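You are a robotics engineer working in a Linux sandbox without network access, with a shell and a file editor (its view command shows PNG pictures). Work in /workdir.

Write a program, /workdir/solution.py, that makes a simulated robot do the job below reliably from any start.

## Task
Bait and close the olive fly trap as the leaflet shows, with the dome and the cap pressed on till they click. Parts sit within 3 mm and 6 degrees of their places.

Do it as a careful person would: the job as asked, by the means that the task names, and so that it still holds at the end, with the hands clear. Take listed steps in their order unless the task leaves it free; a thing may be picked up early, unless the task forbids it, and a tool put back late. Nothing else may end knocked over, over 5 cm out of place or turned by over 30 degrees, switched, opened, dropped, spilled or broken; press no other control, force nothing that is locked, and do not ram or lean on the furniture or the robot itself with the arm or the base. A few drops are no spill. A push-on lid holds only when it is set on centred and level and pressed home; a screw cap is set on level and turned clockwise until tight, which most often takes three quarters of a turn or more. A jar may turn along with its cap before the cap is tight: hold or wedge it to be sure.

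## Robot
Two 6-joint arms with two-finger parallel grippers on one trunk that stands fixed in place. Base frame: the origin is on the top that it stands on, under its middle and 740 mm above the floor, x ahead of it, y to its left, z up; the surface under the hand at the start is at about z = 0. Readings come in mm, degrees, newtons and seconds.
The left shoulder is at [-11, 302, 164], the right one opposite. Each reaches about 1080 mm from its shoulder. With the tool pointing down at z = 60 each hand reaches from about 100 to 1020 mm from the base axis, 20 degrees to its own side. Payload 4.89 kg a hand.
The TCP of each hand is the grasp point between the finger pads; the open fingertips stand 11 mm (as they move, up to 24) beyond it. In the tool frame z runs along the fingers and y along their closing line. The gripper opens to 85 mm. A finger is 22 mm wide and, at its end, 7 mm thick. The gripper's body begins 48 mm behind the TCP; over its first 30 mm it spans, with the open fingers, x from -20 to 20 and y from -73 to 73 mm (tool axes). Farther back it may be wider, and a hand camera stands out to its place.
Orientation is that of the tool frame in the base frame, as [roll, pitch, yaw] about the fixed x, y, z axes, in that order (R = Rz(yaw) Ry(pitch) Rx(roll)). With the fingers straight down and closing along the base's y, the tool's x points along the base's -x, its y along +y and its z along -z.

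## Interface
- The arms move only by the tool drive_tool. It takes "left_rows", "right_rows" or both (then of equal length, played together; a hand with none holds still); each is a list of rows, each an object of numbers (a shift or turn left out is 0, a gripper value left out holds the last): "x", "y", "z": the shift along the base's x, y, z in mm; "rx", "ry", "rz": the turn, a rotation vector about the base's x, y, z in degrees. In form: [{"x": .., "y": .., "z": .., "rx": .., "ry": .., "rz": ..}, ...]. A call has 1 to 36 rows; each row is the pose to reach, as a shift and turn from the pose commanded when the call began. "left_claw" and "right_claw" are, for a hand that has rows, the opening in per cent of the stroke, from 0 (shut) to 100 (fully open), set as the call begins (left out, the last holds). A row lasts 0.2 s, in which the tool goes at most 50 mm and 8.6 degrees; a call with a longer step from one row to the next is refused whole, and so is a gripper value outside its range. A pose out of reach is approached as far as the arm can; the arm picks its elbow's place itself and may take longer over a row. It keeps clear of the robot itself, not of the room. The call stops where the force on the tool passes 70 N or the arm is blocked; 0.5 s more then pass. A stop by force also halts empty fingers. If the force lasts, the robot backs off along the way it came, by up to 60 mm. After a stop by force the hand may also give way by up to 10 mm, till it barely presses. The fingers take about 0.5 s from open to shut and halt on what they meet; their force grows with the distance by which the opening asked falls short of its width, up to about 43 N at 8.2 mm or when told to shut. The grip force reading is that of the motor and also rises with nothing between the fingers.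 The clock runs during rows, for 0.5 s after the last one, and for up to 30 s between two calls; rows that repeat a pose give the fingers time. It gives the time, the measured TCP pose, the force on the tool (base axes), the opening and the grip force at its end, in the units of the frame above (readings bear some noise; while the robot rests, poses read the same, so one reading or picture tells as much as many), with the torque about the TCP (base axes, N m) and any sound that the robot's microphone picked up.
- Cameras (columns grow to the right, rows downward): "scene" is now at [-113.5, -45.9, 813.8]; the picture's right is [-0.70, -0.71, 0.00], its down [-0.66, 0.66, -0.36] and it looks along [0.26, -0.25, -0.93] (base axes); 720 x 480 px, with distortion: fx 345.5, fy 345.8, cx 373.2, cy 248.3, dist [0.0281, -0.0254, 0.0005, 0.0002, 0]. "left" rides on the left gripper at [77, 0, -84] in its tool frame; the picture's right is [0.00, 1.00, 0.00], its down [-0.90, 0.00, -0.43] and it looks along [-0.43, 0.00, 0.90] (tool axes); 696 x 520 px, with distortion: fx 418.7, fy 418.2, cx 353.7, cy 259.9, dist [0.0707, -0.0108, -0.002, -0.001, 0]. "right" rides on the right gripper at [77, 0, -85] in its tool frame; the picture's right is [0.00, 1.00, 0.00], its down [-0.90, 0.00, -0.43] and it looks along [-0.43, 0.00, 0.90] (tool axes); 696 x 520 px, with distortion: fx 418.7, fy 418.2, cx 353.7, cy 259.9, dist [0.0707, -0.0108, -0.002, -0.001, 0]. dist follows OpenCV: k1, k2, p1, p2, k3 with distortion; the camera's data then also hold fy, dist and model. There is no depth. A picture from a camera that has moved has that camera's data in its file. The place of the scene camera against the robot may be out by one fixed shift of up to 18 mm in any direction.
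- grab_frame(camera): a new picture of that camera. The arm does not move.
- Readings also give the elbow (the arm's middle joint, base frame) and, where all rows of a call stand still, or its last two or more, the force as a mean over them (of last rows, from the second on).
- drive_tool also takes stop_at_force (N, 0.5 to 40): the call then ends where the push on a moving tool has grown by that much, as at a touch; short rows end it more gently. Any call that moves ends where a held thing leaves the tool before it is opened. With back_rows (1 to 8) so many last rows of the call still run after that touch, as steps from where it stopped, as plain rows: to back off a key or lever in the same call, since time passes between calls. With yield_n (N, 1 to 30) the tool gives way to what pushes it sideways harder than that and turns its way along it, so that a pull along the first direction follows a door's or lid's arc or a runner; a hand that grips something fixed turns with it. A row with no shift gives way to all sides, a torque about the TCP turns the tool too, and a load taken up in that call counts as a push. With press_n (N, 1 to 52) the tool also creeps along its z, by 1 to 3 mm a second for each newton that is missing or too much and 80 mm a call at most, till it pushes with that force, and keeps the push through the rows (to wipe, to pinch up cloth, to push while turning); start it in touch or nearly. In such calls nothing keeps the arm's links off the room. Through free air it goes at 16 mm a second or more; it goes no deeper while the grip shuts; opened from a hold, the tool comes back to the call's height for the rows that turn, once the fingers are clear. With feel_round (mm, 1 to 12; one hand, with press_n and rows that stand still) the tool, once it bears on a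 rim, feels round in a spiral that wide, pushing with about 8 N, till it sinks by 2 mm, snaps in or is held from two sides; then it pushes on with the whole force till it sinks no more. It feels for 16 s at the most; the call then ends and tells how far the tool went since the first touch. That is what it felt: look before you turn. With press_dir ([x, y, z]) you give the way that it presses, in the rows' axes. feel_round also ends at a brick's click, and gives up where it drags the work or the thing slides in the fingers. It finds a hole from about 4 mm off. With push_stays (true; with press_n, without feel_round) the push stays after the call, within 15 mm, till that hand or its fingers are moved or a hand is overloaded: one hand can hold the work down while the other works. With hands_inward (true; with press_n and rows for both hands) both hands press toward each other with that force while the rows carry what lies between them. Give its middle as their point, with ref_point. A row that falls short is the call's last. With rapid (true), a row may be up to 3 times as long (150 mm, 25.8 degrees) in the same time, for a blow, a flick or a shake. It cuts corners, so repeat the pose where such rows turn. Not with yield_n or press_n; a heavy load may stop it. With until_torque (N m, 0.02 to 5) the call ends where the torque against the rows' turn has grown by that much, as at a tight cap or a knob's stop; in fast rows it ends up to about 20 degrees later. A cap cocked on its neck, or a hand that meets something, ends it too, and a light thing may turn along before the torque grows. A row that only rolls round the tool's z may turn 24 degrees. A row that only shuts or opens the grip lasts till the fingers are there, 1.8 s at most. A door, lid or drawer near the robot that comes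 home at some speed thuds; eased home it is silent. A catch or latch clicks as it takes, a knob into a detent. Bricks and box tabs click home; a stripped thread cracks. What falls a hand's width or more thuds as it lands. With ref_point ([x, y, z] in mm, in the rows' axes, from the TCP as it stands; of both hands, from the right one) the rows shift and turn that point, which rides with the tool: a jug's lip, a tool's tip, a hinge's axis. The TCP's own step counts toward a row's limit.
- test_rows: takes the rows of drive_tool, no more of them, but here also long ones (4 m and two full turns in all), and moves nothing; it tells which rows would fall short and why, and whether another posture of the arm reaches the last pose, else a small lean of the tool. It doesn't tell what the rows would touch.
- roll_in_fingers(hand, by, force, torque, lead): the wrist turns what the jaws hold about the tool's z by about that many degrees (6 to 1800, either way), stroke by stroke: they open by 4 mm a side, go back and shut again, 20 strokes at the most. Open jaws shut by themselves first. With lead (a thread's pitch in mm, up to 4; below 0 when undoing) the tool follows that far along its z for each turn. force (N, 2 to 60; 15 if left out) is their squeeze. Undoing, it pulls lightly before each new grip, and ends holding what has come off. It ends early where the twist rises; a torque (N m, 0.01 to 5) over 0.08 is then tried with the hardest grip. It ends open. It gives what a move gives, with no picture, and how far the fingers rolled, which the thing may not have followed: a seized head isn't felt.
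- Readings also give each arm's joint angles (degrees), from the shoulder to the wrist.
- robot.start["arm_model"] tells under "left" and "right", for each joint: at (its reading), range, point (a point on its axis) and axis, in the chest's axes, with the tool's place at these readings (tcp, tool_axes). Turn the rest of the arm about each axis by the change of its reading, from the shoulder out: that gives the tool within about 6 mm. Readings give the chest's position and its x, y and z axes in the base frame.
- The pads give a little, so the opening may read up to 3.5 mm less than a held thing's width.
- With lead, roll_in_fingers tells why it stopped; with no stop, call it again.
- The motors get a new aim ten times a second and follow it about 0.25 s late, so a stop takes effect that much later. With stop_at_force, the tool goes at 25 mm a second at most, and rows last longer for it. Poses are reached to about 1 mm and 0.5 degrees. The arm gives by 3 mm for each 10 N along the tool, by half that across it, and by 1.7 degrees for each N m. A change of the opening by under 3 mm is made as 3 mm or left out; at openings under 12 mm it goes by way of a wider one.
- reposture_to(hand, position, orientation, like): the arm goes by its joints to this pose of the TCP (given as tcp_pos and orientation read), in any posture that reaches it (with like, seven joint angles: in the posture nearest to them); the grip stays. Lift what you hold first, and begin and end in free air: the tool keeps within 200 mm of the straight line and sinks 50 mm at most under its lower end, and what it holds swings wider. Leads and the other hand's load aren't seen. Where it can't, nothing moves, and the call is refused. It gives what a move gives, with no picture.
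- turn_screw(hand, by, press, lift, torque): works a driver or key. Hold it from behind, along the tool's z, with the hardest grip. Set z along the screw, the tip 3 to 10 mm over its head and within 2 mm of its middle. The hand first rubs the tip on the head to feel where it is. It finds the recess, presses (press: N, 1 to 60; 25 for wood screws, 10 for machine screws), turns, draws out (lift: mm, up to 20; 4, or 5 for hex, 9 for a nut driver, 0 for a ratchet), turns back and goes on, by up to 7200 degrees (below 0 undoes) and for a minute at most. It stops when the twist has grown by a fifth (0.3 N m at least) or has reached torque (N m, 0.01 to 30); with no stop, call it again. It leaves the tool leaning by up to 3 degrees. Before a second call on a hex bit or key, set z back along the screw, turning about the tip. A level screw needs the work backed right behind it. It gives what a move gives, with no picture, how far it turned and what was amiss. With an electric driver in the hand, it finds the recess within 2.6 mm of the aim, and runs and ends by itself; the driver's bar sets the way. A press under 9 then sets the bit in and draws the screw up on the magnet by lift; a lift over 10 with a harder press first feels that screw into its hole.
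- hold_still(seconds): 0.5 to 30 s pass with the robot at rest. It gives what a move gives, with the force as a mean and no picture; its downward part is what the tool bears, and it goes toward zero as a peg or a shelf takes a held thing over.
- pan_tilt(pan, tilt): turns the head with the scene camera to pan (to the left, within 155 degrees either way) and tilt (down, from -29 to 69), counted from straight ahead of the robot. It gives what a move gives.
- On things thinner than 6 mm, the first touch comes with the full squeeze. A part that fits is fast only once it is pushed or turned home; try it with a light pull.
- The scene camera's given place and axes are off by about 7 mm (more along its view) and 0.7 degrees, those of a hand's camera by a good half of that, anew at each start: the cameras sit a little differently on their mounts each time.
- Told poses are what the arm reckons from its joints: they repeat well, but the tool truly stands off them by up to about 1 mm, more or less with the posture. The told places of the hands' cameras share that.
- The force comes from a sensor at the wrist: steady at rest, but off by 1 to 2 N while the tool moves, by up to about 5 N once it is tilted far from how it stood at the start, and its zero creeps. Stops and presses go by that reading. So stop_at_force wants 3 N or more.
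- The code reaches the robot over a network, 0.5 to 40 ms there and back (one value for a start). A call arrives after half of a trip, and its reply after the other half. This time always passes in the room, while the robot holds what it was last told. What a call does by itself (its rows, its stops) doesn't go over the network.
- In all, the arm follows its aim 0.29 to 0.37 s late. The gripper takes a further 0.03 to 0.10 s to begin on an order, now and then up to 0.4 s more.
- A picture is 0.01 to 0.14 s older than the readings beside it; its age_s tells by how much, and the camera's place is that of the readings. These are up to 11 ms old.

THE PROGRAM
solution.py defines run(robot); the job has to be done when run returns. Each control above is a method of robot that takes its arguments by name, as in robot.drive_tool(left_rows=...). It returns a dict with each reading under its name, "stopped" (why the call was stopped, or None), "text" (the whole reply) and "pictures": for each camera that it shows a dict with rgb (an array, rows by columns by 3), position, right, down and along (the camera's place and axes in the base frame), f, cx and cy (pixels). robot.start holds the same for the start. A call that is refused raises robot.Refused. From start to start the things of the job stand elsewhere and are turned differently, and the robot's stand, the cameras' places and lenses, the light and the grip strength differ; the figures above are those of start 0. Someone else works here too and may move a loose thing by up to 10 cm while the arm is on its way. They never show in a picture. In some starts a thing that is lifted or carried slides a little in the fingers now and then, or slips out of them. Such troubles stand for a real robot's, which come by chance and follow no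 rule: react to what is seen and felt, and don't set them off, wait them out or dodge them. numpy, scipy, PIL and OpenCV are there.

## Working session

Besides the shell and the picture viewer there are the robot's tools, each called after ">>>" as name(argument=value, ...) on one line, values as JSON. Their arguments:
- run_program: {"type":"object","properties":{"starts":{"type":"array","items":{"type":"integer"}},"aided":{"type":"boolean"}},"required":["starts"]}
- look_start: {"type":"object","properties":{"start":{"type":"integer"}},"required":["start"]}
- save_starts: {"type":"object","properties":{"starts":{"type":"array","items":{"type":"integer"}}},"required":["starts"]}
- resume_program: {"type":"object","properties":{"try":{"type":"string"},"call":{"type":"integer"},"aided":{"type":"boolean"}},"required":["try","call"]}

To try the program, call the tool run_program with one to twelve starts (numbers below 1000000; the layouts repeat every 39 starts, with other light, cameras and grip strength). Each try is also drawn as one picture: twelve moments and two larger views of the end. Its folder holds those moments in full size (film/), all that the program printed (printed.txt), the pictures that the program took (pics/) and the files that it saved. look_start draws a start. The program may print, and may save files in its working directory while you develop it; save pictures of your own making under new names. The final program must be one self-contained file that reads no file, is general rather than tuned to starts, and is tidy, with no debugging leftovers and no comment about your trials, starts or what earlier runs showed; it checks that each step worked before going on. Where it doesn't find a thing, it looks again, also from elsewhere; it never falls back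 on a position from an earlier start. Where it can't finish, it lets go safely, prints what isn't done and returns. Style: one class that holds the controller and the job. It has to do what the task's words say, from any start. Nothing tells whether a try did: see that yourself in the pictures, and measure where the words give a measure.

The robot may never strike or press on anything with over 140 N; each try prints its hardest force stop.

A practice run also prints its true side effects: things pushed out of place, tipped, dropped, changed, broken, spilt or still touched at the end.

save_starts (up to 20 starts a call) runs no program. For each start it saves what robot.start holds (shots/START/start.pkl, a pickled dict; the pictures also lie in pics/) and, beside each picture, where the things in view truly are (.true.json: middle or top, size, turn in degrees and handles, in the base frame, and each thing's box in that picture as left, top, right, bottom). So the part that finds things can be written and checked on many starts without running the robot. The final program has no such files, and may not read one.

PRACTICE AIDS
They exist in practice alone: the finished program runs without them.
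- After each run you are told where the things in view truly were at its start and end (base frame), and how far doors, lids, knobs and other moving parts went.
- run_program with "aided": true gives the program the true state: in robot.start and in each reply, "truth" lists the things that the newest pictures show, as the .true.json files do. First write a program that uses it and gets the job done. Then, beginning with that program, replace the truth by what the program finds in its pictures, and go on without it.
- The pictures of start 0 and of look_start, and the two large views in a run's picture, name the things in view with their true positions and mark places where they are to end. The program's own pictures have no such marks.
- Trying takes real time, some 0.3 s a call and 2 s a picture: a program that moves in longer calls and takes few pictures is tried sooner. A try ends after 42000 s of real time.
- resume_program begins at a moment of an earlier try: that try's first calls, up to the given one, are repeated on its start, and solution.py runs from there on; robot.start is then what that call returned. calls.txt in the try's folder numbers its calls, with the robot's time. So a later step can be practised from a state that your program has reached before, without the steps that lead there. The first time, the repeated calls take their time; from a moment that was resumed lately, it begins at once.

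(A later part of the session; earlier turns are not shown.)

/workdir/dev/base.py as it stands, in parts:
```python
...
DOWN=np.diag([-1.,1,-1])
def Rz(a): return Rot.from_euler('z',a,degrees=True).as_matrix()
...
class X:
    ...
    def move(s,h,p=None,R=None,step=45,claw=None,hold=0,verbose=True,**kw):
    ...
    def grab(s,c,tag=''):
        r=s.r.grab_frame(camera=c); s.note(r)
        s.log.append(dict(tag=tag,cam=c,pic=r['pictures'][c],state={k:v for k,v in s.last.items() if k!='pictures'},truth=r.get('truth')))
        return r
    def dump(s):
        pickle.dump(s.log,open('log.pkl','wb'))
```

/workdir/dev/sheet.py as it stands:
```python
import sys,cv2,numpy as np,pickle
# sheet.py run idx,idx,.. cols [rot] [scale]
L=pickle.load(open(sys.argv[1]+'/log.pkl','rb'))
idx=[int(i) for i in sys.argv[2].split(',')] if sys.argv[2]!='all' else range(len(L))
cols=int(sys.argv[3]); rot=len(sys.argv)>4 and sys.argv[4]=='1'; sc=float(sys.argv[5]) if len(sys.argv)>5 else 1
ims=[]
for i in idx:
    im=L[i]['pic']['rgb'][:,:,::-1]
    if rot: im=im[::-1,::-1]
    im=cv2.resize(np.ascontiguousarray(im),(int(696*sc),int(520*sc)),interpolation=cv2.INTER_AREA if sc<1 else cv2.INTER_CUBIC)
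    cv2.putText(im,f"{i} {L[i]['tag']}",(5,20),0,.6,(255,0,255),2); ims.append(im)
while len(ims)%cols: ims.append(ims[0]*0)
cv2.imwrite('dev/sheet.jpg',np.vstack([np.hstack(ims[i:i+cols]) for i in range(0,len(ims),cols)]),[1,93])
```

```bash
cd /workdir; R=$(ls -d runs/*|tail -1); echo $R; sed "s/J \[[^]]*\]//; s/pics \[\]//; s/right_//g; s/'//g; s/stopped: None, //; s/stopped in row/row/; s/(right hand).*got//" $R/printed.txt | grep -v '^left_\|^chest' | cut -c1-260; python3 dev/sheet.py $R 0,1,2,3,4,5,6,7,8,10,11,12,13,14,15 4 0 0.7
```

```text
runs/008_start3
move right [ 143.5 -185.3  108.3] -> [ 143.3 -185.2  108.6] [179.9, 0.1, -89.9] F [-0.2, -0.1, 0.4] open 58.3 0.0  stop None t 6.5 
move right [ 143.5 -185.3  108.3] -> [ 143.3 -185.2  108.6] [179.8, 0.1, -89.8] F [0.3, 0.2, 0.3] open 42.4 16.3  stop None t 8.4 
move right [ 143.5 -185.3  260. ] -> [ 142.8 -185.5  260.2] [179.9, 0.1, -89.9] F [0.4, 0.0, -0.9] open 42.4 16.1  stop None t 9.8 
       clear trap dome [143.0, -185.0, 199.0] 105.0 0 [152.0, 247.0]
move right [284.5  29.6 178.3] -> [284.4  30.1 178.6] [179.8, 0.0, -89.8] F [-0.4, -0.3, -0.8] open 42.4 16.3  stop None t 12.0 
move right [154.5  29.6 178.3] -> [154.2  29.5 178.4] [179.9, 0.1, -89.8] F [0.3, 0.3, -0.9] open 42.4 16.3  stop None t 13.5 
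move right [154.5  29.6 156.3] -> [154.5  29.8 156.8] [179.9, 0.0, -89.8] F [-0.1, 0.1, -0.4] open 42.4 16.9  stop None t 14.6 
       {time: 15.6, tcp_pos: [154.7, 29.8, 152.4], orientation: [179.9, 0.1, -89.8], ft_force: [0.4, 0.5, -0.2], torque: [-0.08, 0.06, -0.01], opening: 42.4, finger_force: 16.4}
       {time: 16.4, tcp_pos: [154.6, 29.9, 150.1], orientation: [179.9, 0.0, -89.8], ft_force: [0.5, 0.4, -0.1], torque: [-0.08, 0.08, 0.01], opening: 42.4, finger_force: 16.0}
       {time: 17.3, tcp_pos: [154.5, 29.8, 148.8], orientation: [179.9, 0.1, -89.8], ft_force: [0.1, 0.7, -0.3], torque: [-0.11, 0.03, 0.01], opening: 42.4, finger_force: 16.7}
       {time: 18.2, tcp_pos: [154.5, 29.8, 146.2], orientation: [179.9, 0.1, -89.8], ft_force: [0.0, 0.4, -0.5], torque: [-0.07, 0.0, 0.0], opening: 42.4, finger_force: 15.7}
       {time: 19.1, tcp_pos: [154.8, 29.8, 144.4], orientation: [179.9, 0.1, -89.8], ft_force: [0.5, 0.6, -0.7], torque: [-0.1, 0.07, 0.01], opening: 42.4, finger_force: 16.0}
       {time: 20.0, tcp_pos: [154.7, 30.2, 143.8], orientation: [179.9, 0.1, -89.9], ft_force: [-0.5, 0.0, 2.8], torque: [-0.07, -0.04, 0.01], opening: 42.4, finger_force: 16.4}
       {time: 20.9, tcp_pos: [154.8, 30.4, 143.8], orientation: [179.9, 0.1, -89.8], ft_force: [-0.8, -1.1, 8.1], torque: [-0.11, 0.01, 0.02], opening: 42.4, finger_force: 17.0}
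       {time: 21.7, tcp_pos: [154.8, 30.2, 143.7], orientation: [179.9, 0.2, -89.8], ft_force: [-1.2, 0.0, 12.7], torque: [-0.12, 0.01, 0.01], opening: 42.4, finger_force: 16.4}
       {time: 22.6, tcp_pos: [154.5, 29.9, 140.3], orientation: [-179.9, -0.1, -90.0], ft_force: [-1.3, -2.5, 23.0], torque: [-0.09, 0.28, 0.22], opening: 42.4, finger_force: 16.3, heard: snap}
       {time: 23.5, tcp_pos: [154.5, 29.9, 140.3], orientation: [-179.9, -0.1, -90.0], ft_force: [-2.0, -3.8, 28.1], torque: [-0.1, 0.26, 0.22], opening: 42.4, finger_force: 17.0}
       {time: 24.4, tcp_pos: [154.5, 29.8, 140.2], orientation: [-179.9, 0.2, -89.9], ft_force: [-4.5, -8.5, 48.8], torque: [-0.25, 0.25, 0.0], opening: 42.4, finger_force: 16.8}
       {stopped: row 1 (right hand): the force on the tool passed its limit at 75 N (the readings are from after the stop); the commanded pose is now the measured one, time: 25.4, tcp_pos: [154.7, 30.1, 140.3], orientation: [180.0, 0.0, -90.0], ft_force: [-1.2
       {time: 26.3, tcp_pos: [154.7, 30.1, 140.3], orientation: [180.0, 0.3, -90.0], ft_force: [-2.9, -3.9, 32.1], torque: [-0.17, 0.09, -0.01], opening: 42.4, finger_force: 16.5, stops so far: 1, the hardest at 75 N}
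time: 26.3
tcp_pos: [154.7, 30.1, 140.3]
orientation: [180.0, 0.3, -90.0]
ft_force: [-2.9, -3.9, 32.1]
torque: [-0.17, 0.09, -0.01]
opening: 42.4
finger_force: 16.5
joint angles: [61.1, 0.8, 0.0, 121.1, 122.1, 89.9, -28.9]
elbow: [57.0, -411.0, 589.0]
right joints allow a turn about the tools z of: [200.0, -140.0]
head pan, tilt: [-13.8, 66.9]
stops so far: 1, the hardest at 75 N
       fly trap bowl [154.0, 30.0, 22.0] -101.0 0 [0.0, 43.0]
       clear trap dome [155.0, 30.0, 82.0] 105.0 0 [34.0, 129.0]
move right [154.5  29.6 142.3] -> [154.7  30.1 140.3] [180.0, 0.1, -90.0] F [-2.6, -2.8, 26.4] open 42.4 16.7  stop None t 27.2 
move right [154.5  29.6 142.3] -> [154.7  30.1 140.3] [180.0, 0.1, -90.0] F [-0.2, 0.4, 0.2] open 59.9 0.0  stop None t 29.6 
move right [154.5  29.6 187.3] -> [154.3  28.4 174.8] [-180.0, -0.2, -90.0] F [0.2, 0.3, -0.7] open 59.9 0.1  stop None t 30.7 
       fly trap bowl [154.0, 30.0, 22.0] -101.0 0 [0.0, 43.0]
       clear trap dome [154.0, 30.0, 82.0] 105.0 0 [34.0, 129.0]
move right [154.5  29.6 260. ] -> [154.4  30.  260.5] [-180.0, -0.2, -90.0] F [0.1, 0.1, -0.3] open 59.9 0.1  stop None t 31.8 
move right [318.9 232.4  53.5] -> [318.8 233.   53.9] [-180.0, -0.2, -89.9] F [-0.5, 0.5, 0.2] open 55.9 0.0  stop None t 37.2 
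move right [318.9 232.4  53.5] -> [318.8 233.   53.9] [-180.0, -0.2, -89.9] F [-0.3, 0.6, 0.1] open 40.5 16.3  stop None t 38.9 
move right [318.9 232.4 260. ] -> [318.5 232.6 260.1] [-179.9, -0.1, -89.9] F [-0.4, 0.0, -0.6] open 40.5 16.2  stop None t 40.6 
       lure basket [318.0, 232.0, 225.0] 45.0 0 [206.0, 244.0]
move right [154.5  29.6 260. ] -> [154.3  29.2 260.1] [-179.9, -0.1, -90.0] F [0.2, 0.5, 0.1] open 40.5 16.1  stop None t 42.7 
move right [154.5  29.6 202.5] -> [154.7  30.  202.8] [-180.0, -0.2, -89.9] F [-0.3, 0.4, 0.4] open 40.5 15.9  stop None t 44.0 
move right [154.5  29.6 149.5] -> [155.   30.5 152.8] [-180.0, -0.2, -89.9] F [-0.1, -0.2, 1.6] open 40.5 16.2  stop row 14  t 47.6 
move right [155.   30.5 152.8] -> [155.   30.5 152.8] [-180.0, -0.2, -89.9] F [-0.2, 0.2, 0.5] open 55.1 0.1  stop None t 49.1 
move right [154.5  29.6 197.5] -> [154.4  29.2 197.6] [-179.9, 0.3, -89.9] F [-0.4, 0.0, -0.7] open 55.1 0.2  stop None t 50.2 
       lure basket [155.0, 29.0, 118.0] 45.0 0 [99.0, 137.0]
move right [154.5  29.6 260. ] -> [154.3  29.  260.1] [-179.9, 0.3, -89.9] F [0.5, 0.0, -0.8] open 55.1 0.0  stop None t 51.3 
move right [340.6 -73.9  60.5] -> [340.  -74.3  60.3] [-179.9, 0.3, -89.9] F [-0.2, 0.1, 0.1] open 34.0 0.1  stop None t 56.6 
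move right [340.6 -73.9  60.5] -> [340.  -74.3  60.5] [-179.9, 0.3, -89.9] F [-0.2, 0.0, 0.4] open 20.0 16.7  stop None t 58.3 
move right [340.6 -73.9 260. ] -> [339.8 -74.5 260.4] [-180.0, 0.2, -90.0] F [0.0, 0.2, -0.7] open 20.0 16.8  stop None t 60.0 
       scent lure [340.0, -74.0, 222.0] 109.0 0 [200.0, 244.0]
move right [154.5  29.6 260. ] -> [153.4  28.9 259.9] [-179.9, 0.0, -90.0] F [0.3, 0.2, -0.5] open 20.0 16.8  stop None t 61.7 
move right [154.5  29.6 212.5] -> [153.6  29.2 212.3] [179.9, 0.2, -90.0] F [0.1, 0.4, -0.2] open 20.0 16.2  stop None t 63.0 
move right [154.5  29.6 159.5] -> [153.7  29.9 163.7] [179.9, 0.2, -90.0] F [0.3, 0.5, 1.1] open 20.0 16.5  stop row 14  t 66.6 
move right [153.7  29.9 163.7] -> [153.7  29.8 163.7] [179.9, 0.2, -90.0] F [0.2, 0.4, 0.4] open 34.0 0.0  stop None t 68.1 
move right [154.5  29.6 207.5] -> [154.4  28.6 207.2] [179.9, 0.2, -90.0] F [0.0, 0.4, -0.1] open 34.0 0.0  stop None t 69.2 
       scent lure [153.0, 30.0, 125.0] 109.0 0 [103.0, 147.0]
move right [154.5  29.6 260. ] -> [154.4  28.5 260. ] [179.9, 0.2, -90.0] F [0.3, 0.2, -0.1] open 34.0 0.0  stop None t 70.3 
move right [ 380.8 -291.9   32.7] -> [ 381.  -292.5   32.8] [180.0, 0.1, -90.0] F [0.0, 0.2, 0.3] open 66.7 0.1  stop None t 76.6 
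move right [ 380.8 -291.9   32.7] -> [ 381.  -292.5   32.9] [180.0, 0.1, -90.0] F [0.1, 0.2, 0.8] open 51.3 5.6  stop None t 78.2 
move right [ 380.8 -291.9  260. ] -> [ 380.9 -292.5  259.7] [-179.9, 0.1, -90.0] F [0.2, 0.4, -0.7] open 51.3 6.0  stop None t 80.1 
       hanger cap [381.0, -292.0, 256.0] -52.0 0 [227.0, 285.0]
move right [154.5  29.6 260. ] -> [154.   28.9 259.8] [-179.8, -0.1, -90.0] F [0.5, 0.1, 0.0] open 51.3 5.5  stop None t 82.7 
move right [154.5  29.6 201.7] -> [155.   28.4 201.3] [180.0, 0.1, -90.0] F [-0.2, 0.4, -0.1] open 51.3 5.5  stop None t 83.9 
move right [154.5  29.6 167.7] -> [154.9  28.6 167.9] [180.0, 0.1, -90.0] F [0.4, 0.1, 0.7] open 52.4 11.1  stop None t 86.5 
       {time: 87.3, tcp_pos: [154.9, 28.6, 165.6], orientation: [-179.9, 0.1, -90.0], ft_force: [0.1, 0.1, 0.3], torque: [-0.02, 0.02, 0.0], opening: 52.4, finger_force: 10.9, stops so far: 1, the hardest at 75 N}
       {time: 88.2, tcp_pos: [155.1, 28.6, 163.4], orientation: [180.0, 0.1, -90.0], ft_force: [-0.2, 0.4, 0.3], torque: [-0.06, -0.01, 0.0], opening: 52.4, finger_force: 11.3, stops so far: 1, the hardest at 75 N}
       {time: 89.1, tcp_pos: [154.7, 28.2, 161.5], orientation: [180.0, 0.1, -90.0], ft_force: [0.0, 0.8, 0.1], torque: [-0.13, 0.0, 0.01], opening: 52.4, finger_force: 10.8, stops so far: 1, the hardest at 75 N}
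       {time: 90.0, tcp_pos: [154.8, 28.4, 159.3], orientation: [180.0, 0.1, -90.0], ft_force: [0.2, 0.5, 0.3], torque: [-0.08, 0.03, 0.0], opening: 52.4, finger_force: 10.3, stops so far: 1, the hardest at 75 N}
       {time: 90.9, tcp_pos: [154.9, 28.5, 158.1], orientation: [180.0, 0.1, -90.0], ft_force: [-0.1, -0.1, 0.3], torque: [0.0, -0.01, 0.0], opening: 52.4, finger_force: 10.4, stops so far: 1, the hardest at 75 N}
       {time: 91.8, tcp_pos: [155.0, 28.5, 156.0], orientation: [180.0, 0.1, -90.0], ft_force: [0.2, 0.1, 0.5], torque: [-0.02, 0.02, 0.0], opening: 52.4, finger_force: 10.9, stops so far: 1, the hardest at 75 N}
       {time: 92.7, tcp_pos: [154.8, 28.6, 153.7], orientation: [180.0, 0.1, -90.0], ft_force: [0.2, 0.0, 0.1], torque: [0.0, 0.03, -0.01], opening: 52.4, finger_force: 10.2, stops so far: 1, the hardest at 75 N}
       {time: 93.5, tcp_pos: [154.7, 28.4, 152.1], orientation: [-179.9, 0.1, -90.0], ft_force: [0.3, 0.4, 1.3], torque: [-0.06, 0.05, 0.0], opening: 52.4, finger_force: 10.6, stops so far: 1, the hardest at 75 N}
       {time: 94.4, tcp_pos: [154.8, 28.6, 152.1], orientation: [-179.9, 0.1, -90.0], ft_force: [-0.4, -0.3, 5.6], torque: [-0.07, -0.01, 0.01], opening: 52.4, finger_force: 10.8, stops so far: 1, the hardest at 75 N}
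       {time: 95.3, tcp_pos: [155.1, 29.1, 150.8], orientation: [-179.9, 0.2, -90.0], ft_force: [-0.5, -0.5, 7.4], torque: [-0.02, 0.01, -0.02], opening: 52.1, finger_force: 11.8, stops so far: 1, the hardest at 75 N}
       {time: 96.2, tcp_pos: [155.1, 29.3, 148.4], orientation: [-179.9, 0.2, -90.0], ft_force: [-0.6, -0.7, 7.1], torque: [-0.01, 0.02, -0.01], opening: 52.1, finger_force: 10.4, stops so far: 1, the hardest at 75 N}
       {time: 97.1, tcp_pos: [154.9, 29.0, 146.8], orientation: [-179.9, 0.2, -90.0], ft_force: [-0.1, 0.3, 6.0], torque: [-0.01, 0.01, 0.0], opening: 51.6, finger_force: 8.6, stops so far: 1, the hardest at 75 N}
       {time: 98.0, tcp_pos: [155.2, 29.2, 144.1], orientation: [-179.9, 0.2, -90.0], ft_force: [-0.1, 1.0, 4.8], torque: [-0.07, 0.0, -0.02], opening: 51.3, finger_force: 6.8, stops so far: 1, the hardest at 75 N}
       {time: 98.8, tcp_pos: [155.4, 29.5, 141.4], orientation: [-179.9, 0.2, -90.0], ft_force: [-0.7, -0.1, 4.5], torque: [-0.05, -0.04, 0.0], opening: 50.8, finger_force: 5.4, stops so far: 1, the hardest at 75 N}
       {time: 99.7, tcp_pos: [155.3, 29.2, 139.0], orientation: [180.0, 0.1, -90.0], ft_force: [-0.2, -0.6, 5.4], torque: [-0.06, 0.05, 0.01], opening: 50.8, finger_force: 6.1, stops so far: 1, the hardest at 75 N}
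       hanger cap [155.0, 29.0, 149.0] -45.0 0 [119.0, 178.0]
move right [154.5  29.6 151.7] -> [155.1  28.9 151.7] [180.0, 0.1, -90.0] F [0.3, 0.2, -0.1] open 50.8 5.0  stop None t 100.7 
move right [154.5  29.6 151.7] -> [155.1  28.9 151.7] [180.0, 0.1, -90.0] F [0.4, 0.4, 0.1] open 72.9 0.1  stop None t 102.3 
move right [154.5  29.6 206.7] -> [155.1  28.7 206.6] [-179.9, 0.1, -90.0] F [0.0, 0.3, -0.3] open 72.9 0.1  stop None t 103.6 
       clear trap dome [155.0, 29.0, 82.0] 105.0 0 [34.0, 129.0]
       hanger cap [155.0, 29.0, 149.0] -45.0 0 [119.0, 178.0]
move right [154.5  29.6 300. ] -> [154.8  28.5 300. ] [-179.9, 0.2, -90.0] F [0.3, 0.7, -0.6] open 72.9 0.1  stop None t 104.9 
```

View /workdir/dev/sheet.jpg

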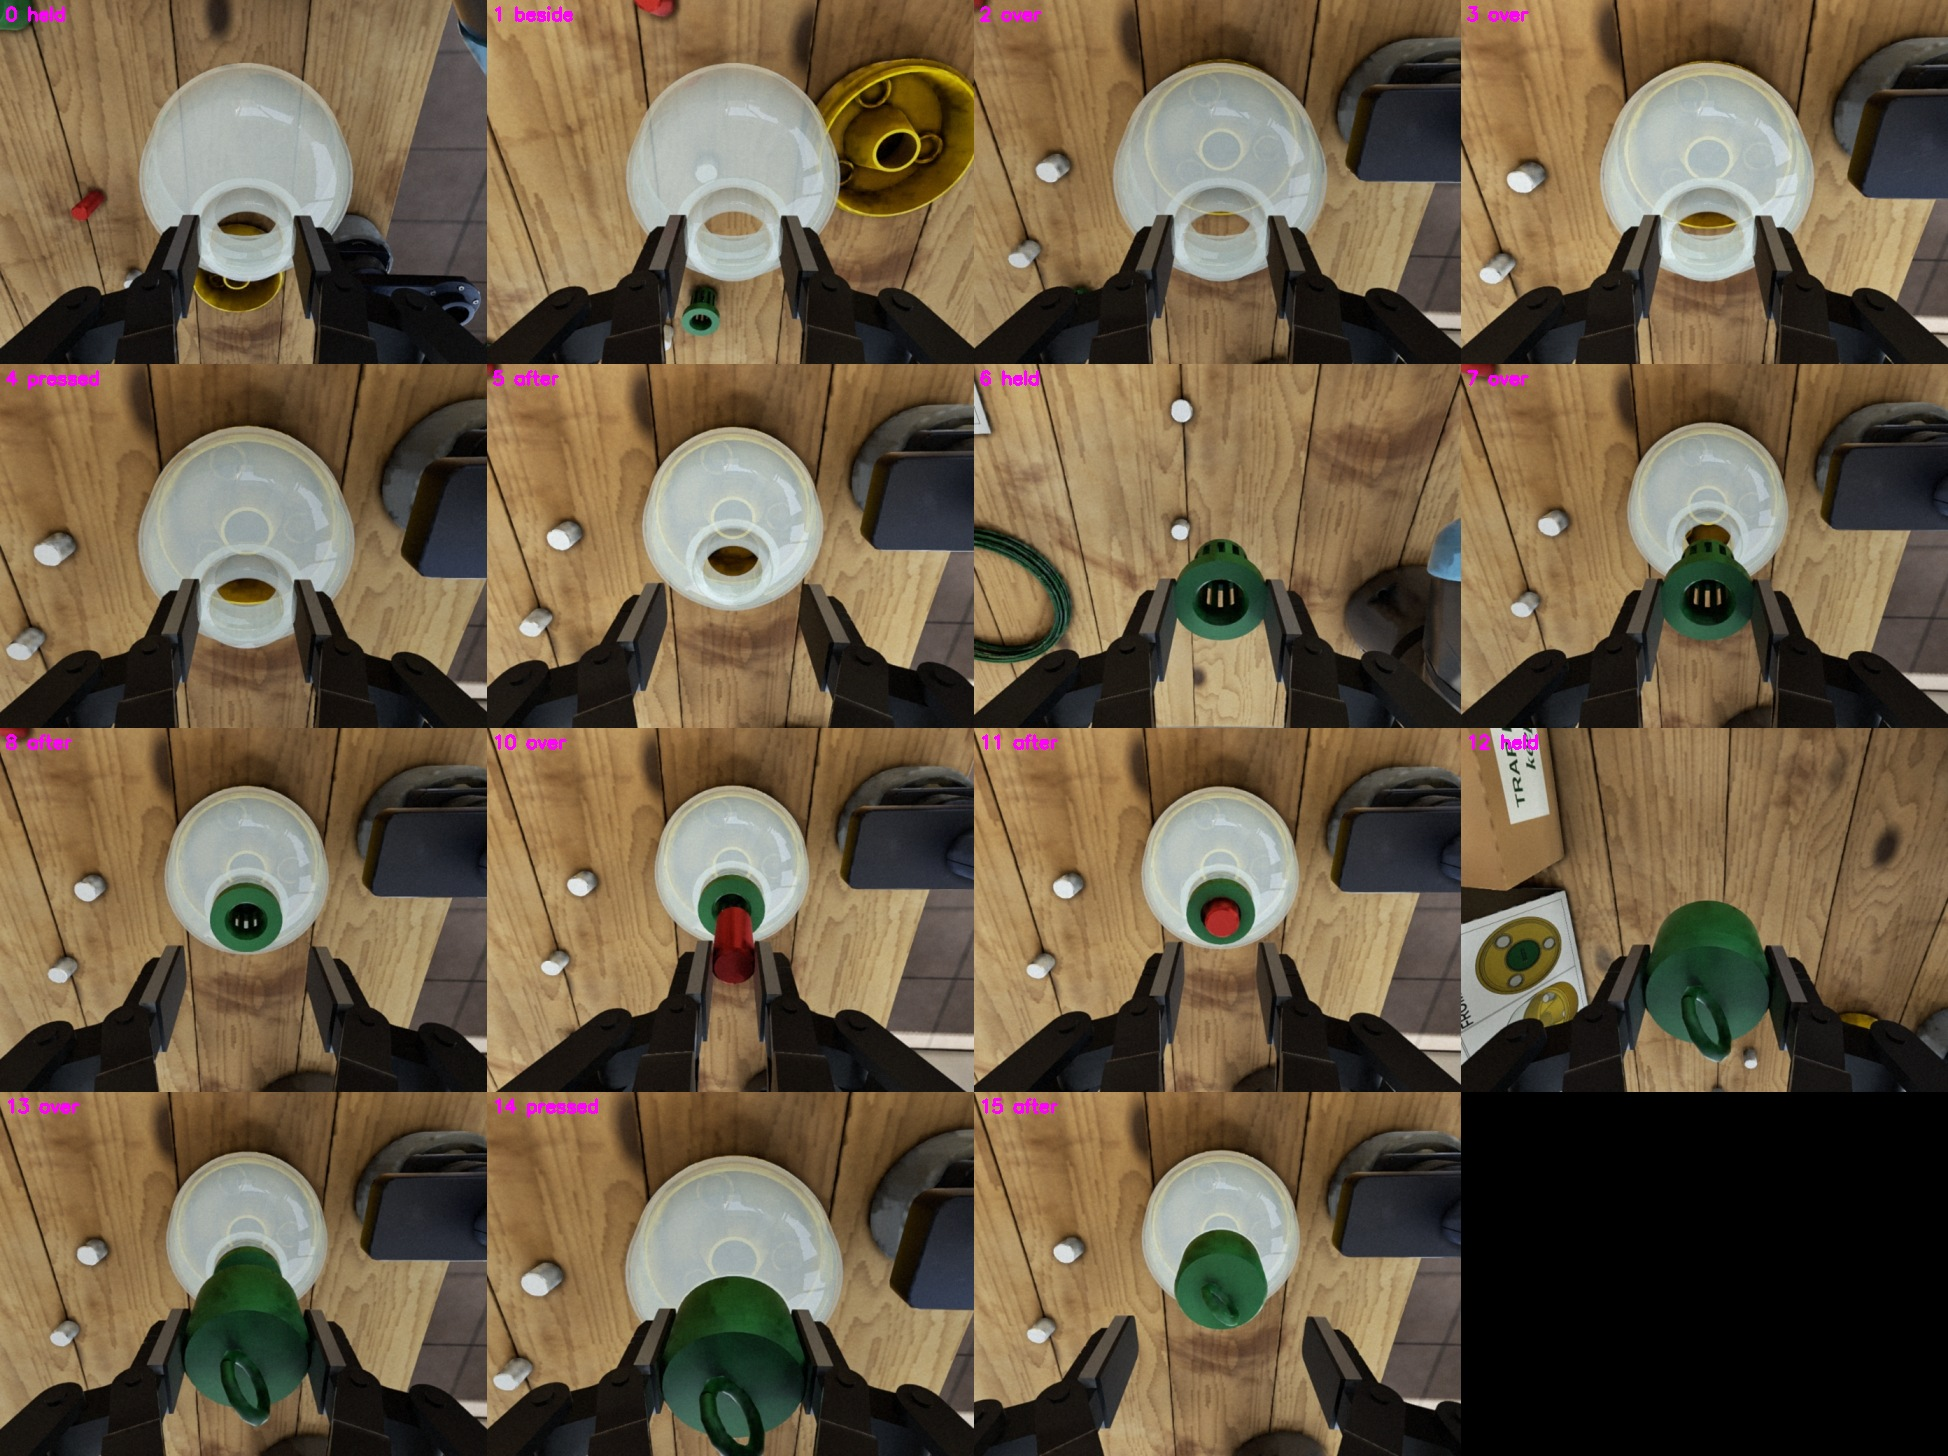

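```bash
cd /workdir; cat > dev/e6.py <<'E'
def run(robot):
    x=X(robot); h='right'
    def show(r):
        print('      ',{k:v for k,v in r.items() if not k.startswith(('left','right_j','right_e','right_or','chest','head','truth','pict','text','right j','stops'))})
    def tr(r,*names):
        for t in r.get('truth') or []:
            if t['name'] in names: print('      ',t['name'],t['centre'],t['yaw'],t['tilt'],t['foot_top_z'])
    bowl=np.array([155,29.2]); R=Rz(90)@DOWN
    x.move(h,[*bowl,220],R,claw=85); x.move(h,[*bowl,152],R,step=20)
    for w in (50,48,46,44,42,40,30):
        x.move(h,claw=w/.85,hold=2)
    for d in range(0,14):
        r=x.move(h,[*bowl,152-d],R,verbose=False); show(r)
        if 'heard' in r or r['right_ft_force'][2]>45: break
    tr(x.grab(h,'pressed'),'hanger cap')
    x.move(h,[*bowl,152],R); x.move(h,claw=85,hold=2); x.move(h,[*bowl,300],R)
    def test(p,yaw):
        p0,R0=x.cmd[h]; rv=Rot.from_matrix(Rz(yaw)@DOWN@R0.T).as_rotvec(degrees=True)
        d=np.array(p)-p0
        rows=[dict(zip(('x','y','z','rx','ry','rz'),map(float,np.r_[d[:2],0,rv]))),dict(zip(('x','y','z','rx','ry','rz'),map(float,np.r_[d,rv])))]
        return robot.test_rows(right_rows=rows)
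    for p,yaw in (([400,-200,40],0),([240,-390,40],0),([240,-390,40],60),([70,0,40],0),([900,400,40],0)):
        r=test(p,yaw); print(p,yaw,r)
    x.dump()
E
cat dev/base.py dev/e6.py > solution.py; tail -8 runs/008_start3/calls.txt
```

```text
83 98.8 s drive_tool
84 99.7 s drive_tool
85 99.8 s grab_frame
86 100.7 s drive_tool
87 102.3 s drive_tool
88 103.6 s drive_tool
89 103.7 s grab_frame
90 104.9 s drive_tool
```

>>> resume_program(try="runs/008_start3", call=90, aided=true)

```text
start 3: the program ran to its end; ended at 128 s after 25 calls; force stops 1, the hardest at 75 N; side effects: none; picture: runs/009_start3/film.png
truly, at the start (base frame, mm): fly trap bowl middle [153.0, 30.0, 22.0], turned -101.0 degrees; bait tablet middle [359.0, 159.0, 11.0], turned -39.0 degrees; bait tablet middle [308.0, 60.0, 11.0], turned 122.0 degrees; bait tablet middle [368.0, 291.0, 11.0], turned -122.0 degrees; lure basket middle [318.0, 232.0, 19.0], turned 44.0 degrees; scent lure middle [340.0, -74.0, 22.0], turned 109.0 degrees; clear trap dome middle [142.0, -185.0, 48.0], turned 105.0 degrees; hanger cap middle [379.0, -292.0, 29.0], turned -53.0 degrees; leaflet middle [656.0, -24.0, 133.0], turned -91.0 degrees; coil of garden wire middle [630.0, 400.0, 10.0], turned -90.0 degrees; taped carton of refills middle [630.0, -410.0, 55.0], turned -95.0 degrees
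truly, at the end (base frame, mm): fly trap bowl middle [155.0, 29.0, 22.0], turned -101.0 degrees; bait tablet middle [359.0, 159.0, 11.0], turned -39.0 degrees; bait tablet middle [308.0, 60.0, 11.0], turned 122.0 degrees; bait tablet middle [368.0, 291.0, 11.0], turned -122.0 degrees; clear trap dome middle [155.0, 29.0, 82.0], turned 105.0 degrees; hanger cap middle [155.0, 29.0, 147.0], turned -45.0 degrees; coil of garden wire middle [630.0, 400.0, 10.0], turned -90.0 degrees
11.0], 'size': [20.0, 20.0, 22.0], 'yaw': -122.0, 'tilt': 0, 'foot_top_z': [0.0, 22.0]}, {'name': 'lure basket', 'centre': [155.0, 29.0, 118.0], 'size': [42.0, 42.0, 38.0], 'yaw': 45.0, 'tilt': 0, 'foot_top_z': [99.0, 137.0]}, {'name': 'scent lure', 'centre': [154.0, 29.0, 125.0], 'size': [20.0, 20.0, 44.0], 'yaw': 109.0, 'tilt': 0, 'foot_top_z': [103.0, 147.0]}, {'name': 'clear trap dome', 'centre': [155.0, 29.0, 82.0], 'size': [134.0, 133.0, 95.0], 'yaw': 105.0, 'tilt': 0, 'foot_top_z': [34.0, 129.0]}, {'name': 'hanger cap', 'centre': [155.0, 29.0, 147.0], 'size': [53.0, 53.0, 58.0], 'yaw': -45.0, 'tilt': 0, 'foot_top_z': [118.0, 177.0]}, {'name': 'coil of garden wire', 'centre': [630.0, 400.0, 10.0], 'size': [208.0, 208.0, 20.0], 'yaw': -90.0, 'tilt': 0, 'foot_top_z': [0.0, 20.0]}], 'pictures': {}}
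[900, 400, 40] 0 {'stopped': None, 'text': 'right hand would fall short: row 1, 2 (row 1: joint 3 at its end (1 is at the shoulder); short by 356.0 mm and 38.0 degrees; no clear posture reaches the last pose from here)', 'right hand would fall short': 'row 1, 2 (row 1: joint 3 at its end (1 is at the shoulder); short by 356.0 mm and 38.0 degrees; no clear posture reaches the last pose from here)', 'truth': [{'name': 'fly trap bowl', 'centre': [155.0, 29.0, 22.0], 'size': [133.0, 131.0, 43.0], 'yaw': -101.0, 'tilt': 0, 'foot_top_z': [0.0, 43.0]}, {'name': 'bait tablet', 'centre': [359.0, 159.0, 11.0], 'size': [20.0, 20.0, 22.0], 'yaw': -39.0, 'tilt': 0, 'foot_top_z': [0.0, 22.0]}, {'name': 'bait tablet', 'centre': [308.0, 60.0, 11.0], 'size': [20.0, 20.0, 22.0], 'yaw': 122.0, 'tilt': 0, 'foot_top_z': [0.0, 22.0]}, {'name': 'bait tablet', 'centre': [368.0, 291.0, 11.0], 'size': [20.0, 20.0, 22.0], 'yaw': -122.0, 'tilt': 0, 'foot_top_z': [0.0, 22.0]}, {'name': 'lure basket', 'centre': [155.0, 29.0, 118.0], 'size': [42.0, 42.0, 38.0], 'yaw': 45.0, 'tilt': 0, 'foot_top_z': [99.0, 137.0]}, {'name': 'scent lure', 'centre': [154.0, 29.0, 125.0], 'size': [20.0, 20.0, 44.0], 'yaw': 109.0, 'tilt': 0, 'foot_top_z': [103.0, 147.0]}, {'name': 'clear trap dome', 'centre': [155.0, 29.0, 82.0], 'size': [134.0, 133.0, 95.0], 'yaw': 105.0, 'tilt': 0, 'foot_top_z': [34.0, 129.0]}, {'name': 'hanger cap', 'centre': [155.0, 29.0, 147.0], 'size': [53.0, 53.0, 58.0], 'yaw': -45.0, 'tilt': 0, 'foot_top_z': [118.0, 177.0]}, {'name': 'coil of garden wire', 'centre': [630.0, 400.0, 10.0], 'size': [208.0, 208.0, 20.0], 'yaw': -90.0, 'tilt': 0, 'foot_top_z': [0.0, 20.0]}], 'pictures': {}}
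```

```bash
cd /workdir; R=$(ls -d runs/*|tail -1); echo $R; sed "s/J \[[^]]*\]//; s/pics \[\]//; s/right_//g; s/'//g; s/stopped: None, //; s/stopped in row/row/; s/(right hand).*got//" $R/printed.txt | cut -c1-900
```

```text
runs/009_start3
move right [155.   29.2 220. ] -> [154.8  29.2 219.8] [179.9, -0.5, -90.0] F [0.4, 0.8, 0.7] open 72.9 0.1  stop None t 106.0 
move right [155.   29.2 152. ] -> [155.3  29.7 152.2] [179.9, -0.4, -90.0] F [0.1, 0.4, 0.1] open 72.9 0.0  stop None t 107.5 
move right [155.   29.2 152. ] -> [155.3  29.7 152.4] [179.9, -0.4, -90.0] F [0.1, 0.5, 0.7] open 50.8 5.6  stop None t 109.0 
move right [155.   29.2 152. ] -> [155.3  29.7 152.5] [179.9, -0.4, -90.0] F [-0.1, 0.3, 0.9] open 50.8 20.5  stop None t 110.5 
move right [155.   29.2 152. ] -> [155.3  29.7 152.5] [179.9, -0.4, -90.0] F [-0.1, 0.4, 0.3] open 50.8 33.0  stop None t 111.8 
move right [155.   29.2 152. ] -> [155.3  29.7 152.6] [179.9, -0.4, -90.0] F [0.2, 0.1, 0.5] open 50.8 55.2  stop None t 113.1 
move right [155.   29.2 152. ] -> [155.3  29.7 152.5] [179.9, -0.4, -90.0] F [0.1, 0.0, 0.7] open 50.8 55.2  stop None t 114.3 
move right [155.   29.2 152. ] -> [155.3  29.7 152.5] [179.9, -0.4, -90.0] F [0.3, 0.2, 0.4] open 50.8 55.3  stop None t 115.6 
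move right [155.   29.2 152. ] -> [155.3  29.7 152.5] [179.9, -0.4, -90.0] F [0.0, 0.0, 0.8] open 50.8 55.0  stop None t 116.9 
       {time: 117.8, tcp_pos: [155.3, 29.7, 152.5], ft_force: [0.1, 0.5, 0.6], mean force: [0.1, 0.26, 0.47], torque: [-0.08, 0.02, 0.0], opening: 50.8, finger_force: 55.7}
       {time: 118.7, tcp_pos: [155.3, 29.8, 152.5], ft_force: [0.3, -0.1, 2.7], torque: [-0.03, 0.1, 0.0], opening: 50.8, finger_force: 55.5}
       {time: 119.6, tcp_pos: [155.4, 30.0, 152.4], ft_force: [-0.3, -0.5, 5.4], torque: [-0.05, 0.03, 0.0], opening: 50.8, finger_force: 55.0}
       {time: 120.5, tcp_pos: [155.4, 30.2, 152.4], ft_force: [-0.8, -1.1, 7.9], torque: [-0.11, 0.07, 0.0], opening: 50.8, finger_force: 56.0}
       {time: 121.3, tcp_pos: [155.3, 30.0, 152.4], ft_force: [-0.4, 0.3, 10.2], torque: [-0.06, 0.06, 0.0], opening: 50.8, finger_force: 55.5}
       {time: 122.2, tcp_pos: [155.4, 30.2, 152.3], ft_force: [-1.2, -2.1, 13.5], torque: [-0.14, 0.09, -0.01], opening: 50.8, finger_force: 55.3}
       {time: 123.1, tcp_pos: [155.3, 29.8, 151.0], ft_force: [-2.4, -1.9, 25.6], torque: [-0.26, 0.12, -0.02], opening: 50.8, finger_force: 55.3, heard: snap}
       hanger cap [155.0, 29.0, 147.0] -45.0 0 [118.0, 177.0]
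move right [155.   29.2 152. ] -> [155.2  29.7 151. ] [179.9, 0.1, -90.0] F [-0.6, 2.1, 22.7] open 50.8 55.5  stop None t 124.0 
move right [155.   29.2 152. ] -> [155.3  29.7 151.1] [179.8, 0.1, -90.0] F [-0.4, 0.3, 0.4] open 72.9 0.0  stop None t 125.9 
move right [155.   29.2 300. ] -> [154.4  27.8 290.1] [-179.6, 0.1, -90.0] F [-0.1, 0.5, -0.3] open 72.9 0.0  stop None t 127.4 
[400, -200, 40] 0 {text: every row is in reach, every row is in reach: , truth: [{name: fly trap bowl, centre: [155.0, 29.0, 22.0], size: [133.0, 131.0, 43.0], yaw: -101.0, tilt: 0, foot_top_z: [0.0, 43.0]}, {name: bait tablet, centre: [359.0, 159.0, 11.0], size: [20.0, 20.0, 22.0], yaw: -39.0, tilt: 0, foot_top_z: [0.0, 22.0]}, {name: bait tablet, centre: [308.0, 60.0, 11.0], size: [20.0, 20.0, 22.0], yaw: 122.0, tilt: 0, foot_top_z: [0.0, 22.0]}, {name: bait tablet, centre: [368.0, 291.0, 11.0], size: [20.0, 20.0, 22.0], yaw: -122.0, tilt: 0, foot_top_z: [0.0, 22.0]}, {name: lure basket, centre: [155.0, 29.0, 118.0], size: [42.0, 42.0, 38.0], yaw: 45.0, tilt: 0, foot_top_z: [99.0, 137.0]}, {name: scent lure, centre: [154.0, 29.0, 125.0], size: [20.0, 20.0, 44.0], yaw: 109.0, tilt: 0, foot_top_z: [103.0, 147.0]}, {name: clear trap dome, centre: [155.0, 29.0, 82.0], size: [134.0, 133.0, 
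[240, -390, 40] 0 {text: "right hand would fall short: row 2 (row 2: the arm would meet the robots body; short by 119.0 mm and 0.0 degrees; no clear posture reaches the last pose from here; it does with the tool turned by [-11.0, 11.0, 0.0] degrees about the base axes)", right hand would fall short: "row 2 (row 2: the arm would meet the robots body; short by 119.0 mm and 0.0 degrees; no clear posture reaches the last pose from here; it does with the tool turned by [-11.0, 11.0, 0.0] degrees about the base axes)", truth: [{name: fly trap bowl, centre: [155.0, 29.0, 22.0], size: [133.0, 131.0, 43.0], yaw: -101.0, tilt: 0, foot_top_z: [0.0, 43.0]}, {name: bait tablet, centre: [359.0, 159.0, 11.0], size: [20.0, 20.0, 22.0], yaw: -39.0, tilt: 0, foot_top_z: [0.0, 22.0]}, {name: bait tablet, centre: [308.0, 60.0, 11.0], size: [20.0, 20.0, 22.0], yaw: 122.0, tilt: 0, foot_top_z: [0.0, 22.0]}, {
[240, -390, 40] 60 {text: "right hand would fall short: row 2 (row 2: the arm would meet the robots body; short by 180.0 mm and 0.0 degrees; no clear posture reaches the last pose from here; it does with the tool turned by [-14.0, -4.0, 0.0] degrees about the base axes)", right hand would fall short: "row 2 (row 2: the arm would meet the robots body; short by 180.0 mm and 0.0 degrees; no clear posture reaches the last pose from here; it does with the tool turned by [-14.0, -4.0, 0.0] degrees about the base axes)", truth: [{name: fly trap bowl, centre: [155.0, 29.0, 22.0], size: [133.0, 131.0, 43.0], yaw: -101.0, tilt: 0, foot_top_z: [0.0, 43.0]}, {name: bait tablet, centre: [359.0, 159.0, 11.0], size: [20.0, 20.0, 22.0], yaw: -39.0, tilt: 0, foot_top_z: [0.0, 22.0]}, {name: bait tablet, centre: [308.0, 60.0, 11.0], size: [20.0, 20.0, 22.0], yaw: 122.0, tilt: 0, foot_top_z: [0.0, 22.0]},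 
[70, 0, 40] 0 {text: "right hand would fall short: row 2 (row 2: the arm would meet the robots body; short by 150.0 mm and 0.0 degrees; no clear posture reaches the last pose from here; it does with the tool turned by [-30.0, 0.0, 0.0] degrees about the base axes)", right hand would fall short: "row 2 (row 2: the arm would meet the robots body; short by 150.0 mm and 0.0 degrees; no clear posture reaches the last pose from here; it does with the tool turned by [-30.0, 0.0, 0.0] degrees about the base axes)", truth: [{name: fly trap bowl, centre: [155.0, 29.0, 22.0], size: [133.0, 131.0, 43.0], yaw: -101.0, tilt: 0, foot_top_z: [0.0, 43.0]}, {name: bait tablet, centre: [359.0, 159.0, 11.0], size: [20.0, 20.0, 22.0], yaw: -39.0, tilt: 0, foot_top_z: [0.0, 22.0]}, {name: bait tablet, centre: [308.0, 60.0, 11.0], size: [20.0, 20.0, 22.0], yaw: 122.0, tilt: 0, foot_top_z: [0.0, 22.0]}, {name: 
[900, 400, 40] 0 {text: right hand would fall short: row 1, 2 (row 1: joint 3 at its end (1 is at the shoulder); short by 356.0 mm and 38.0 degrees; no clear posture reaches the last pose from here), right hand would fall short: row 1, 2 (row 1: joint 3 at its end (1 is at the shoulder); short by 356.0 mm and 38.0 degrees; no clear posture reaches the last pose from here), truth: [{name: fly trap bowl, centre: [155.0, 29.0, 22.0], size: [133.0, 131.0, 43.0], yaw: -101.0, tilt: 0, foot_top_z: [0.0, 43.0]}, {name: bait tablet, centre: [359.0, 159.0, 11.0], size: [20.0, 20.0, 22.0], yaw: -39.0, tilt: 0, foot_top_z: [0.0, 22.0]}, {name: bait tablet, centre: [308.0, 60.0, 11.0], size: [20.0, 20.0, 22.0], yaw: 122.0, tilt: 0, foot_top_z: [0.0, 22.0]}, {name: bait tablet, centre: [368.0, 291.0, 11.0], size: [20.0, 20.0, 22.0], yaw: -122.0, tilt: 0, foot_top_z: [0.0, 22.0]}, {name: lure basket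, 
```

```bash
cd /workdir; cat > dev/e7.py <<'E'
import re
def run(robot):
    x=X(robot); h='right'
    x.move('left',[364,116,620],Rz(-28)@DOWN); x.move(h,[480,-300,300])
    def test(h,poses):
        p0,R0=x.cmd[h]; rows=[]
        for p,yaw in poses:
            rows.append(dict(zip(('x','y','z','rx','ry','rz'),map(float,np.r_[np.array(p)-p0,0,0,yaw]))))
        r=robot.test_rows(**{h+'_rows':rows}); m=re.search(r'row (\d+)',r['text'])
        return int(m.group(1))-1 if m else None, r['text']
    for z in (30,60,110,150,200,300):
        out=[]
        for tw in (-165,-135,-105,-75,-45,0,45,75,105,135,165):
            poses=[([480,-300,z],tw/2),([480,-300,z],tw)]; rs=list(range(340,140,-6))
            for r in rs: poses.append(([60+np.sqrt(r*r-127**2),-293,z],tw))
            k,t=test(h,poses); out.append((tw,rs[k-2] if k else None))
        print('base z',z,out,t[-200:])
    for z in (30,110,200):
      for b in (-100,-60,0,50):
        out=[]
        for rel in (-90,0,90,180):
            yaw=(b+rel-60+180)%360-180+60   # rel 0: camera towards the mast
            u=np.array([np.cos(np.radians(b)),np.sin(np.radians(b))])
            poses=[([400,-100,z],yaw/2),([250,-60,z],yaw)]; rs=list(range(200,40,-5))
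            if b<-30: poses[1]=([120,-140,z],yaw); rs=list(range(170,40,-5))
            for r in rs: poses.append(([*(u*r),z],yaw))
            k,t=test(h,poses); out.append((rel,rs[k-2] if k and k>1 else (k,t[28:90])))
        print('mast z',z,'bearing',b,out)
    for z in (30,110,200,300):
        rs=list(range(820,980,5)); poses=[([480,-300,z],0)]+[([60+np.sqrt(r*r-127**2),-293,z],0) for r in rs]
        k,t=test(h,poses); print('far',z,rs[k-1],t[-160:])
    x.move('right',[480,-400,450],Rz(0)@DOWN)
    x.move('right',[350,-750,500],Rz(-60)@DOWN)
    x.move('right',[0,-850,500],Rz(-110)@DOWN)
    for pan,tilt in ((0,60),(-90,30),(-150,25),(90,30),(0,-20)):
        r=robot.pan_tilt(pan=pan,tilt=tilt); print(list(r['pictures']),r['time']); x.grab('scene')
    x.dump()
E
cat dev/base.py dev/e7.py > solution.py
```

```text
(no output)
```

>>> run_program(starts=[0], aided=true)

```text
start 0: the program ran to its end; ended at 25 s after 133 calls; force stops 0; side effects: none; picture: runs/010_start0/film.png
truly, at the start (base frame, mm): fly trap bowl middle [334.0, -50.0, 22.0], turned 142.0 degrees; bait tablet middle [253.0, -178.0, 11.0], turned 36.0 degrees; bait tablet middle [143.0, -243.0, 11.0], turned 36.0 degrees; lure basket middle [182.0, 41.0, 19.0], turned 4.0 degrees; scent lure middle [409.0, -154.0, 22.0], turned -167.0 degrees; clear trap dome middle [278.0, -382.0, 48.0], turned 21.0 degrees; hanger cap middle [320.0, -224.0, 29.0], turned -138.0 degrees; taped carton of refills middle [806.0, -269.0, 55.0], turned -50.0 degrees; leaflet middle [488.0, 72.0, 133.0], turned -45.0 degrees
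truly, at the end (base frame, mm): 
e base axes)
base z 300 [(-165, None), (-135, None), (-105, None), (-75, None), (-45, None), (0, None), (45, None), (75, None), (105, None), (135, None), (165, None)] every row is in reach
mast z 30 bearing -100 [(-90, 105), (0, 170), (90, 105), (180, 70)]
mast z 30 bearing -60 [(-90, 105), (0, 105), (90, 105), (180, 65)]
mast z 30 bearing 0 [(-90, 105), (0, 105), (90, 105), (180, 65)]
mast z 30 bearing 50 [(-90, 105), (0, 105), (90, 105), (180, (1, ' row 2, 3, 30, 31, 32, 33, 34 (row 2: joint 6 at its end (1 is'))]
mast z 110 bearing -100 [(-90, 90), (0, 170), (90, 90), (180, 70)]
mast z 110 bearing -60 [(-90, 85), (0, 95), (90, 85), (180, 55)]
mast z 110 bearing 0 [(-90, 75), (0, 85), (90, 75), (180, 45)]
mast z 110 bearing 50 [(-90, 80), (0, 90), (90, 80), (180, (1, ' row 2, 3, 32, 33, 34 (row 2: joint 6 at its end (1 is at the '))]
mast z 200 bearing -100 [(-90, 75), (0, 170), (90, 75), (180, (None, ''))]
mast z 200 bearing -60 [(-90, 65), (0, (None, '')), (90, 65), (180, (None, ''))]
mast z 200 bearing 0 [(-90, 55), (0, 65), (90, 55), (180, (None, ''))]
mast z 200 bearing 50 [(-90, 60), (0, (None, '')), (90, 60), (180, (1, ' row 2, 3 (row 2: joint 6 at its end (1 is at the shoulder); s'))]
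far 30 925 hort by 4.0 mm and 0.0 degrees; no clear posture reaches the last pose from here; it does with the tool turned by [0.0, -30.0, 0.0] degrees about the base axes)
far 110 910 7, 28, 29, 30, 31, 32, 33 (row 20: joint 3 at its end (1 is at the shoulder); short by 4.0 mm and 0.0 degrees; no clear posture reaches the last pose from here)
far 200 885 7, 28, 29, 30, 31, 32, 33 (row 15: joint 3 at its end (1 is at the shoulder); short by 5.0 mm and 0.0 degrees; no clear posture reaches the last pose from here)
far 300 845 27, 28, 29, 30, 31, 32, 33 (row 7: joint 3 at its end (1 is at the shoulder); short by 7.0 mm and 0.0 degrees; no clear posture reaches the last pose from here)
move right [ 480. -400.  450.] -> [ 479.3 -399.8  449.7] [-180.0, 0.2, 180.0] F [0.1, -0.4, 0.0] open 85.3 0.1 J [-15.9, -10.7, 0.0, 84.4, 73.8, 89.9, -15.9] stop None t 8.3 pics []
move right [ 350. -750.  500.] -> [ 349.4 -750.4  500.3] [179.8, 0.1, 120.0] F [0.2, 0.0, -0.2] open 85.3 0.0 J [-66.6, -5.7, 0.0, 72.3, 66.7, 89.8, -6.6] stop None t 11.0 pics []
move right [   0. -850.  500.] -> [-7.000e-01 -8.495e+02  4.997e+02] [179.8, -0.2, 69.9] F [0.3, -0.5, 0.1] open 85.3 0.1 J [-116.1, -6.3, 0.0, 72.9, 66.4, 89.8, -6.1] stop None t 13.5 pics []
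[] 15.1
[] 17.1
[] 18.9
[] 22.7
[] 24.9
```

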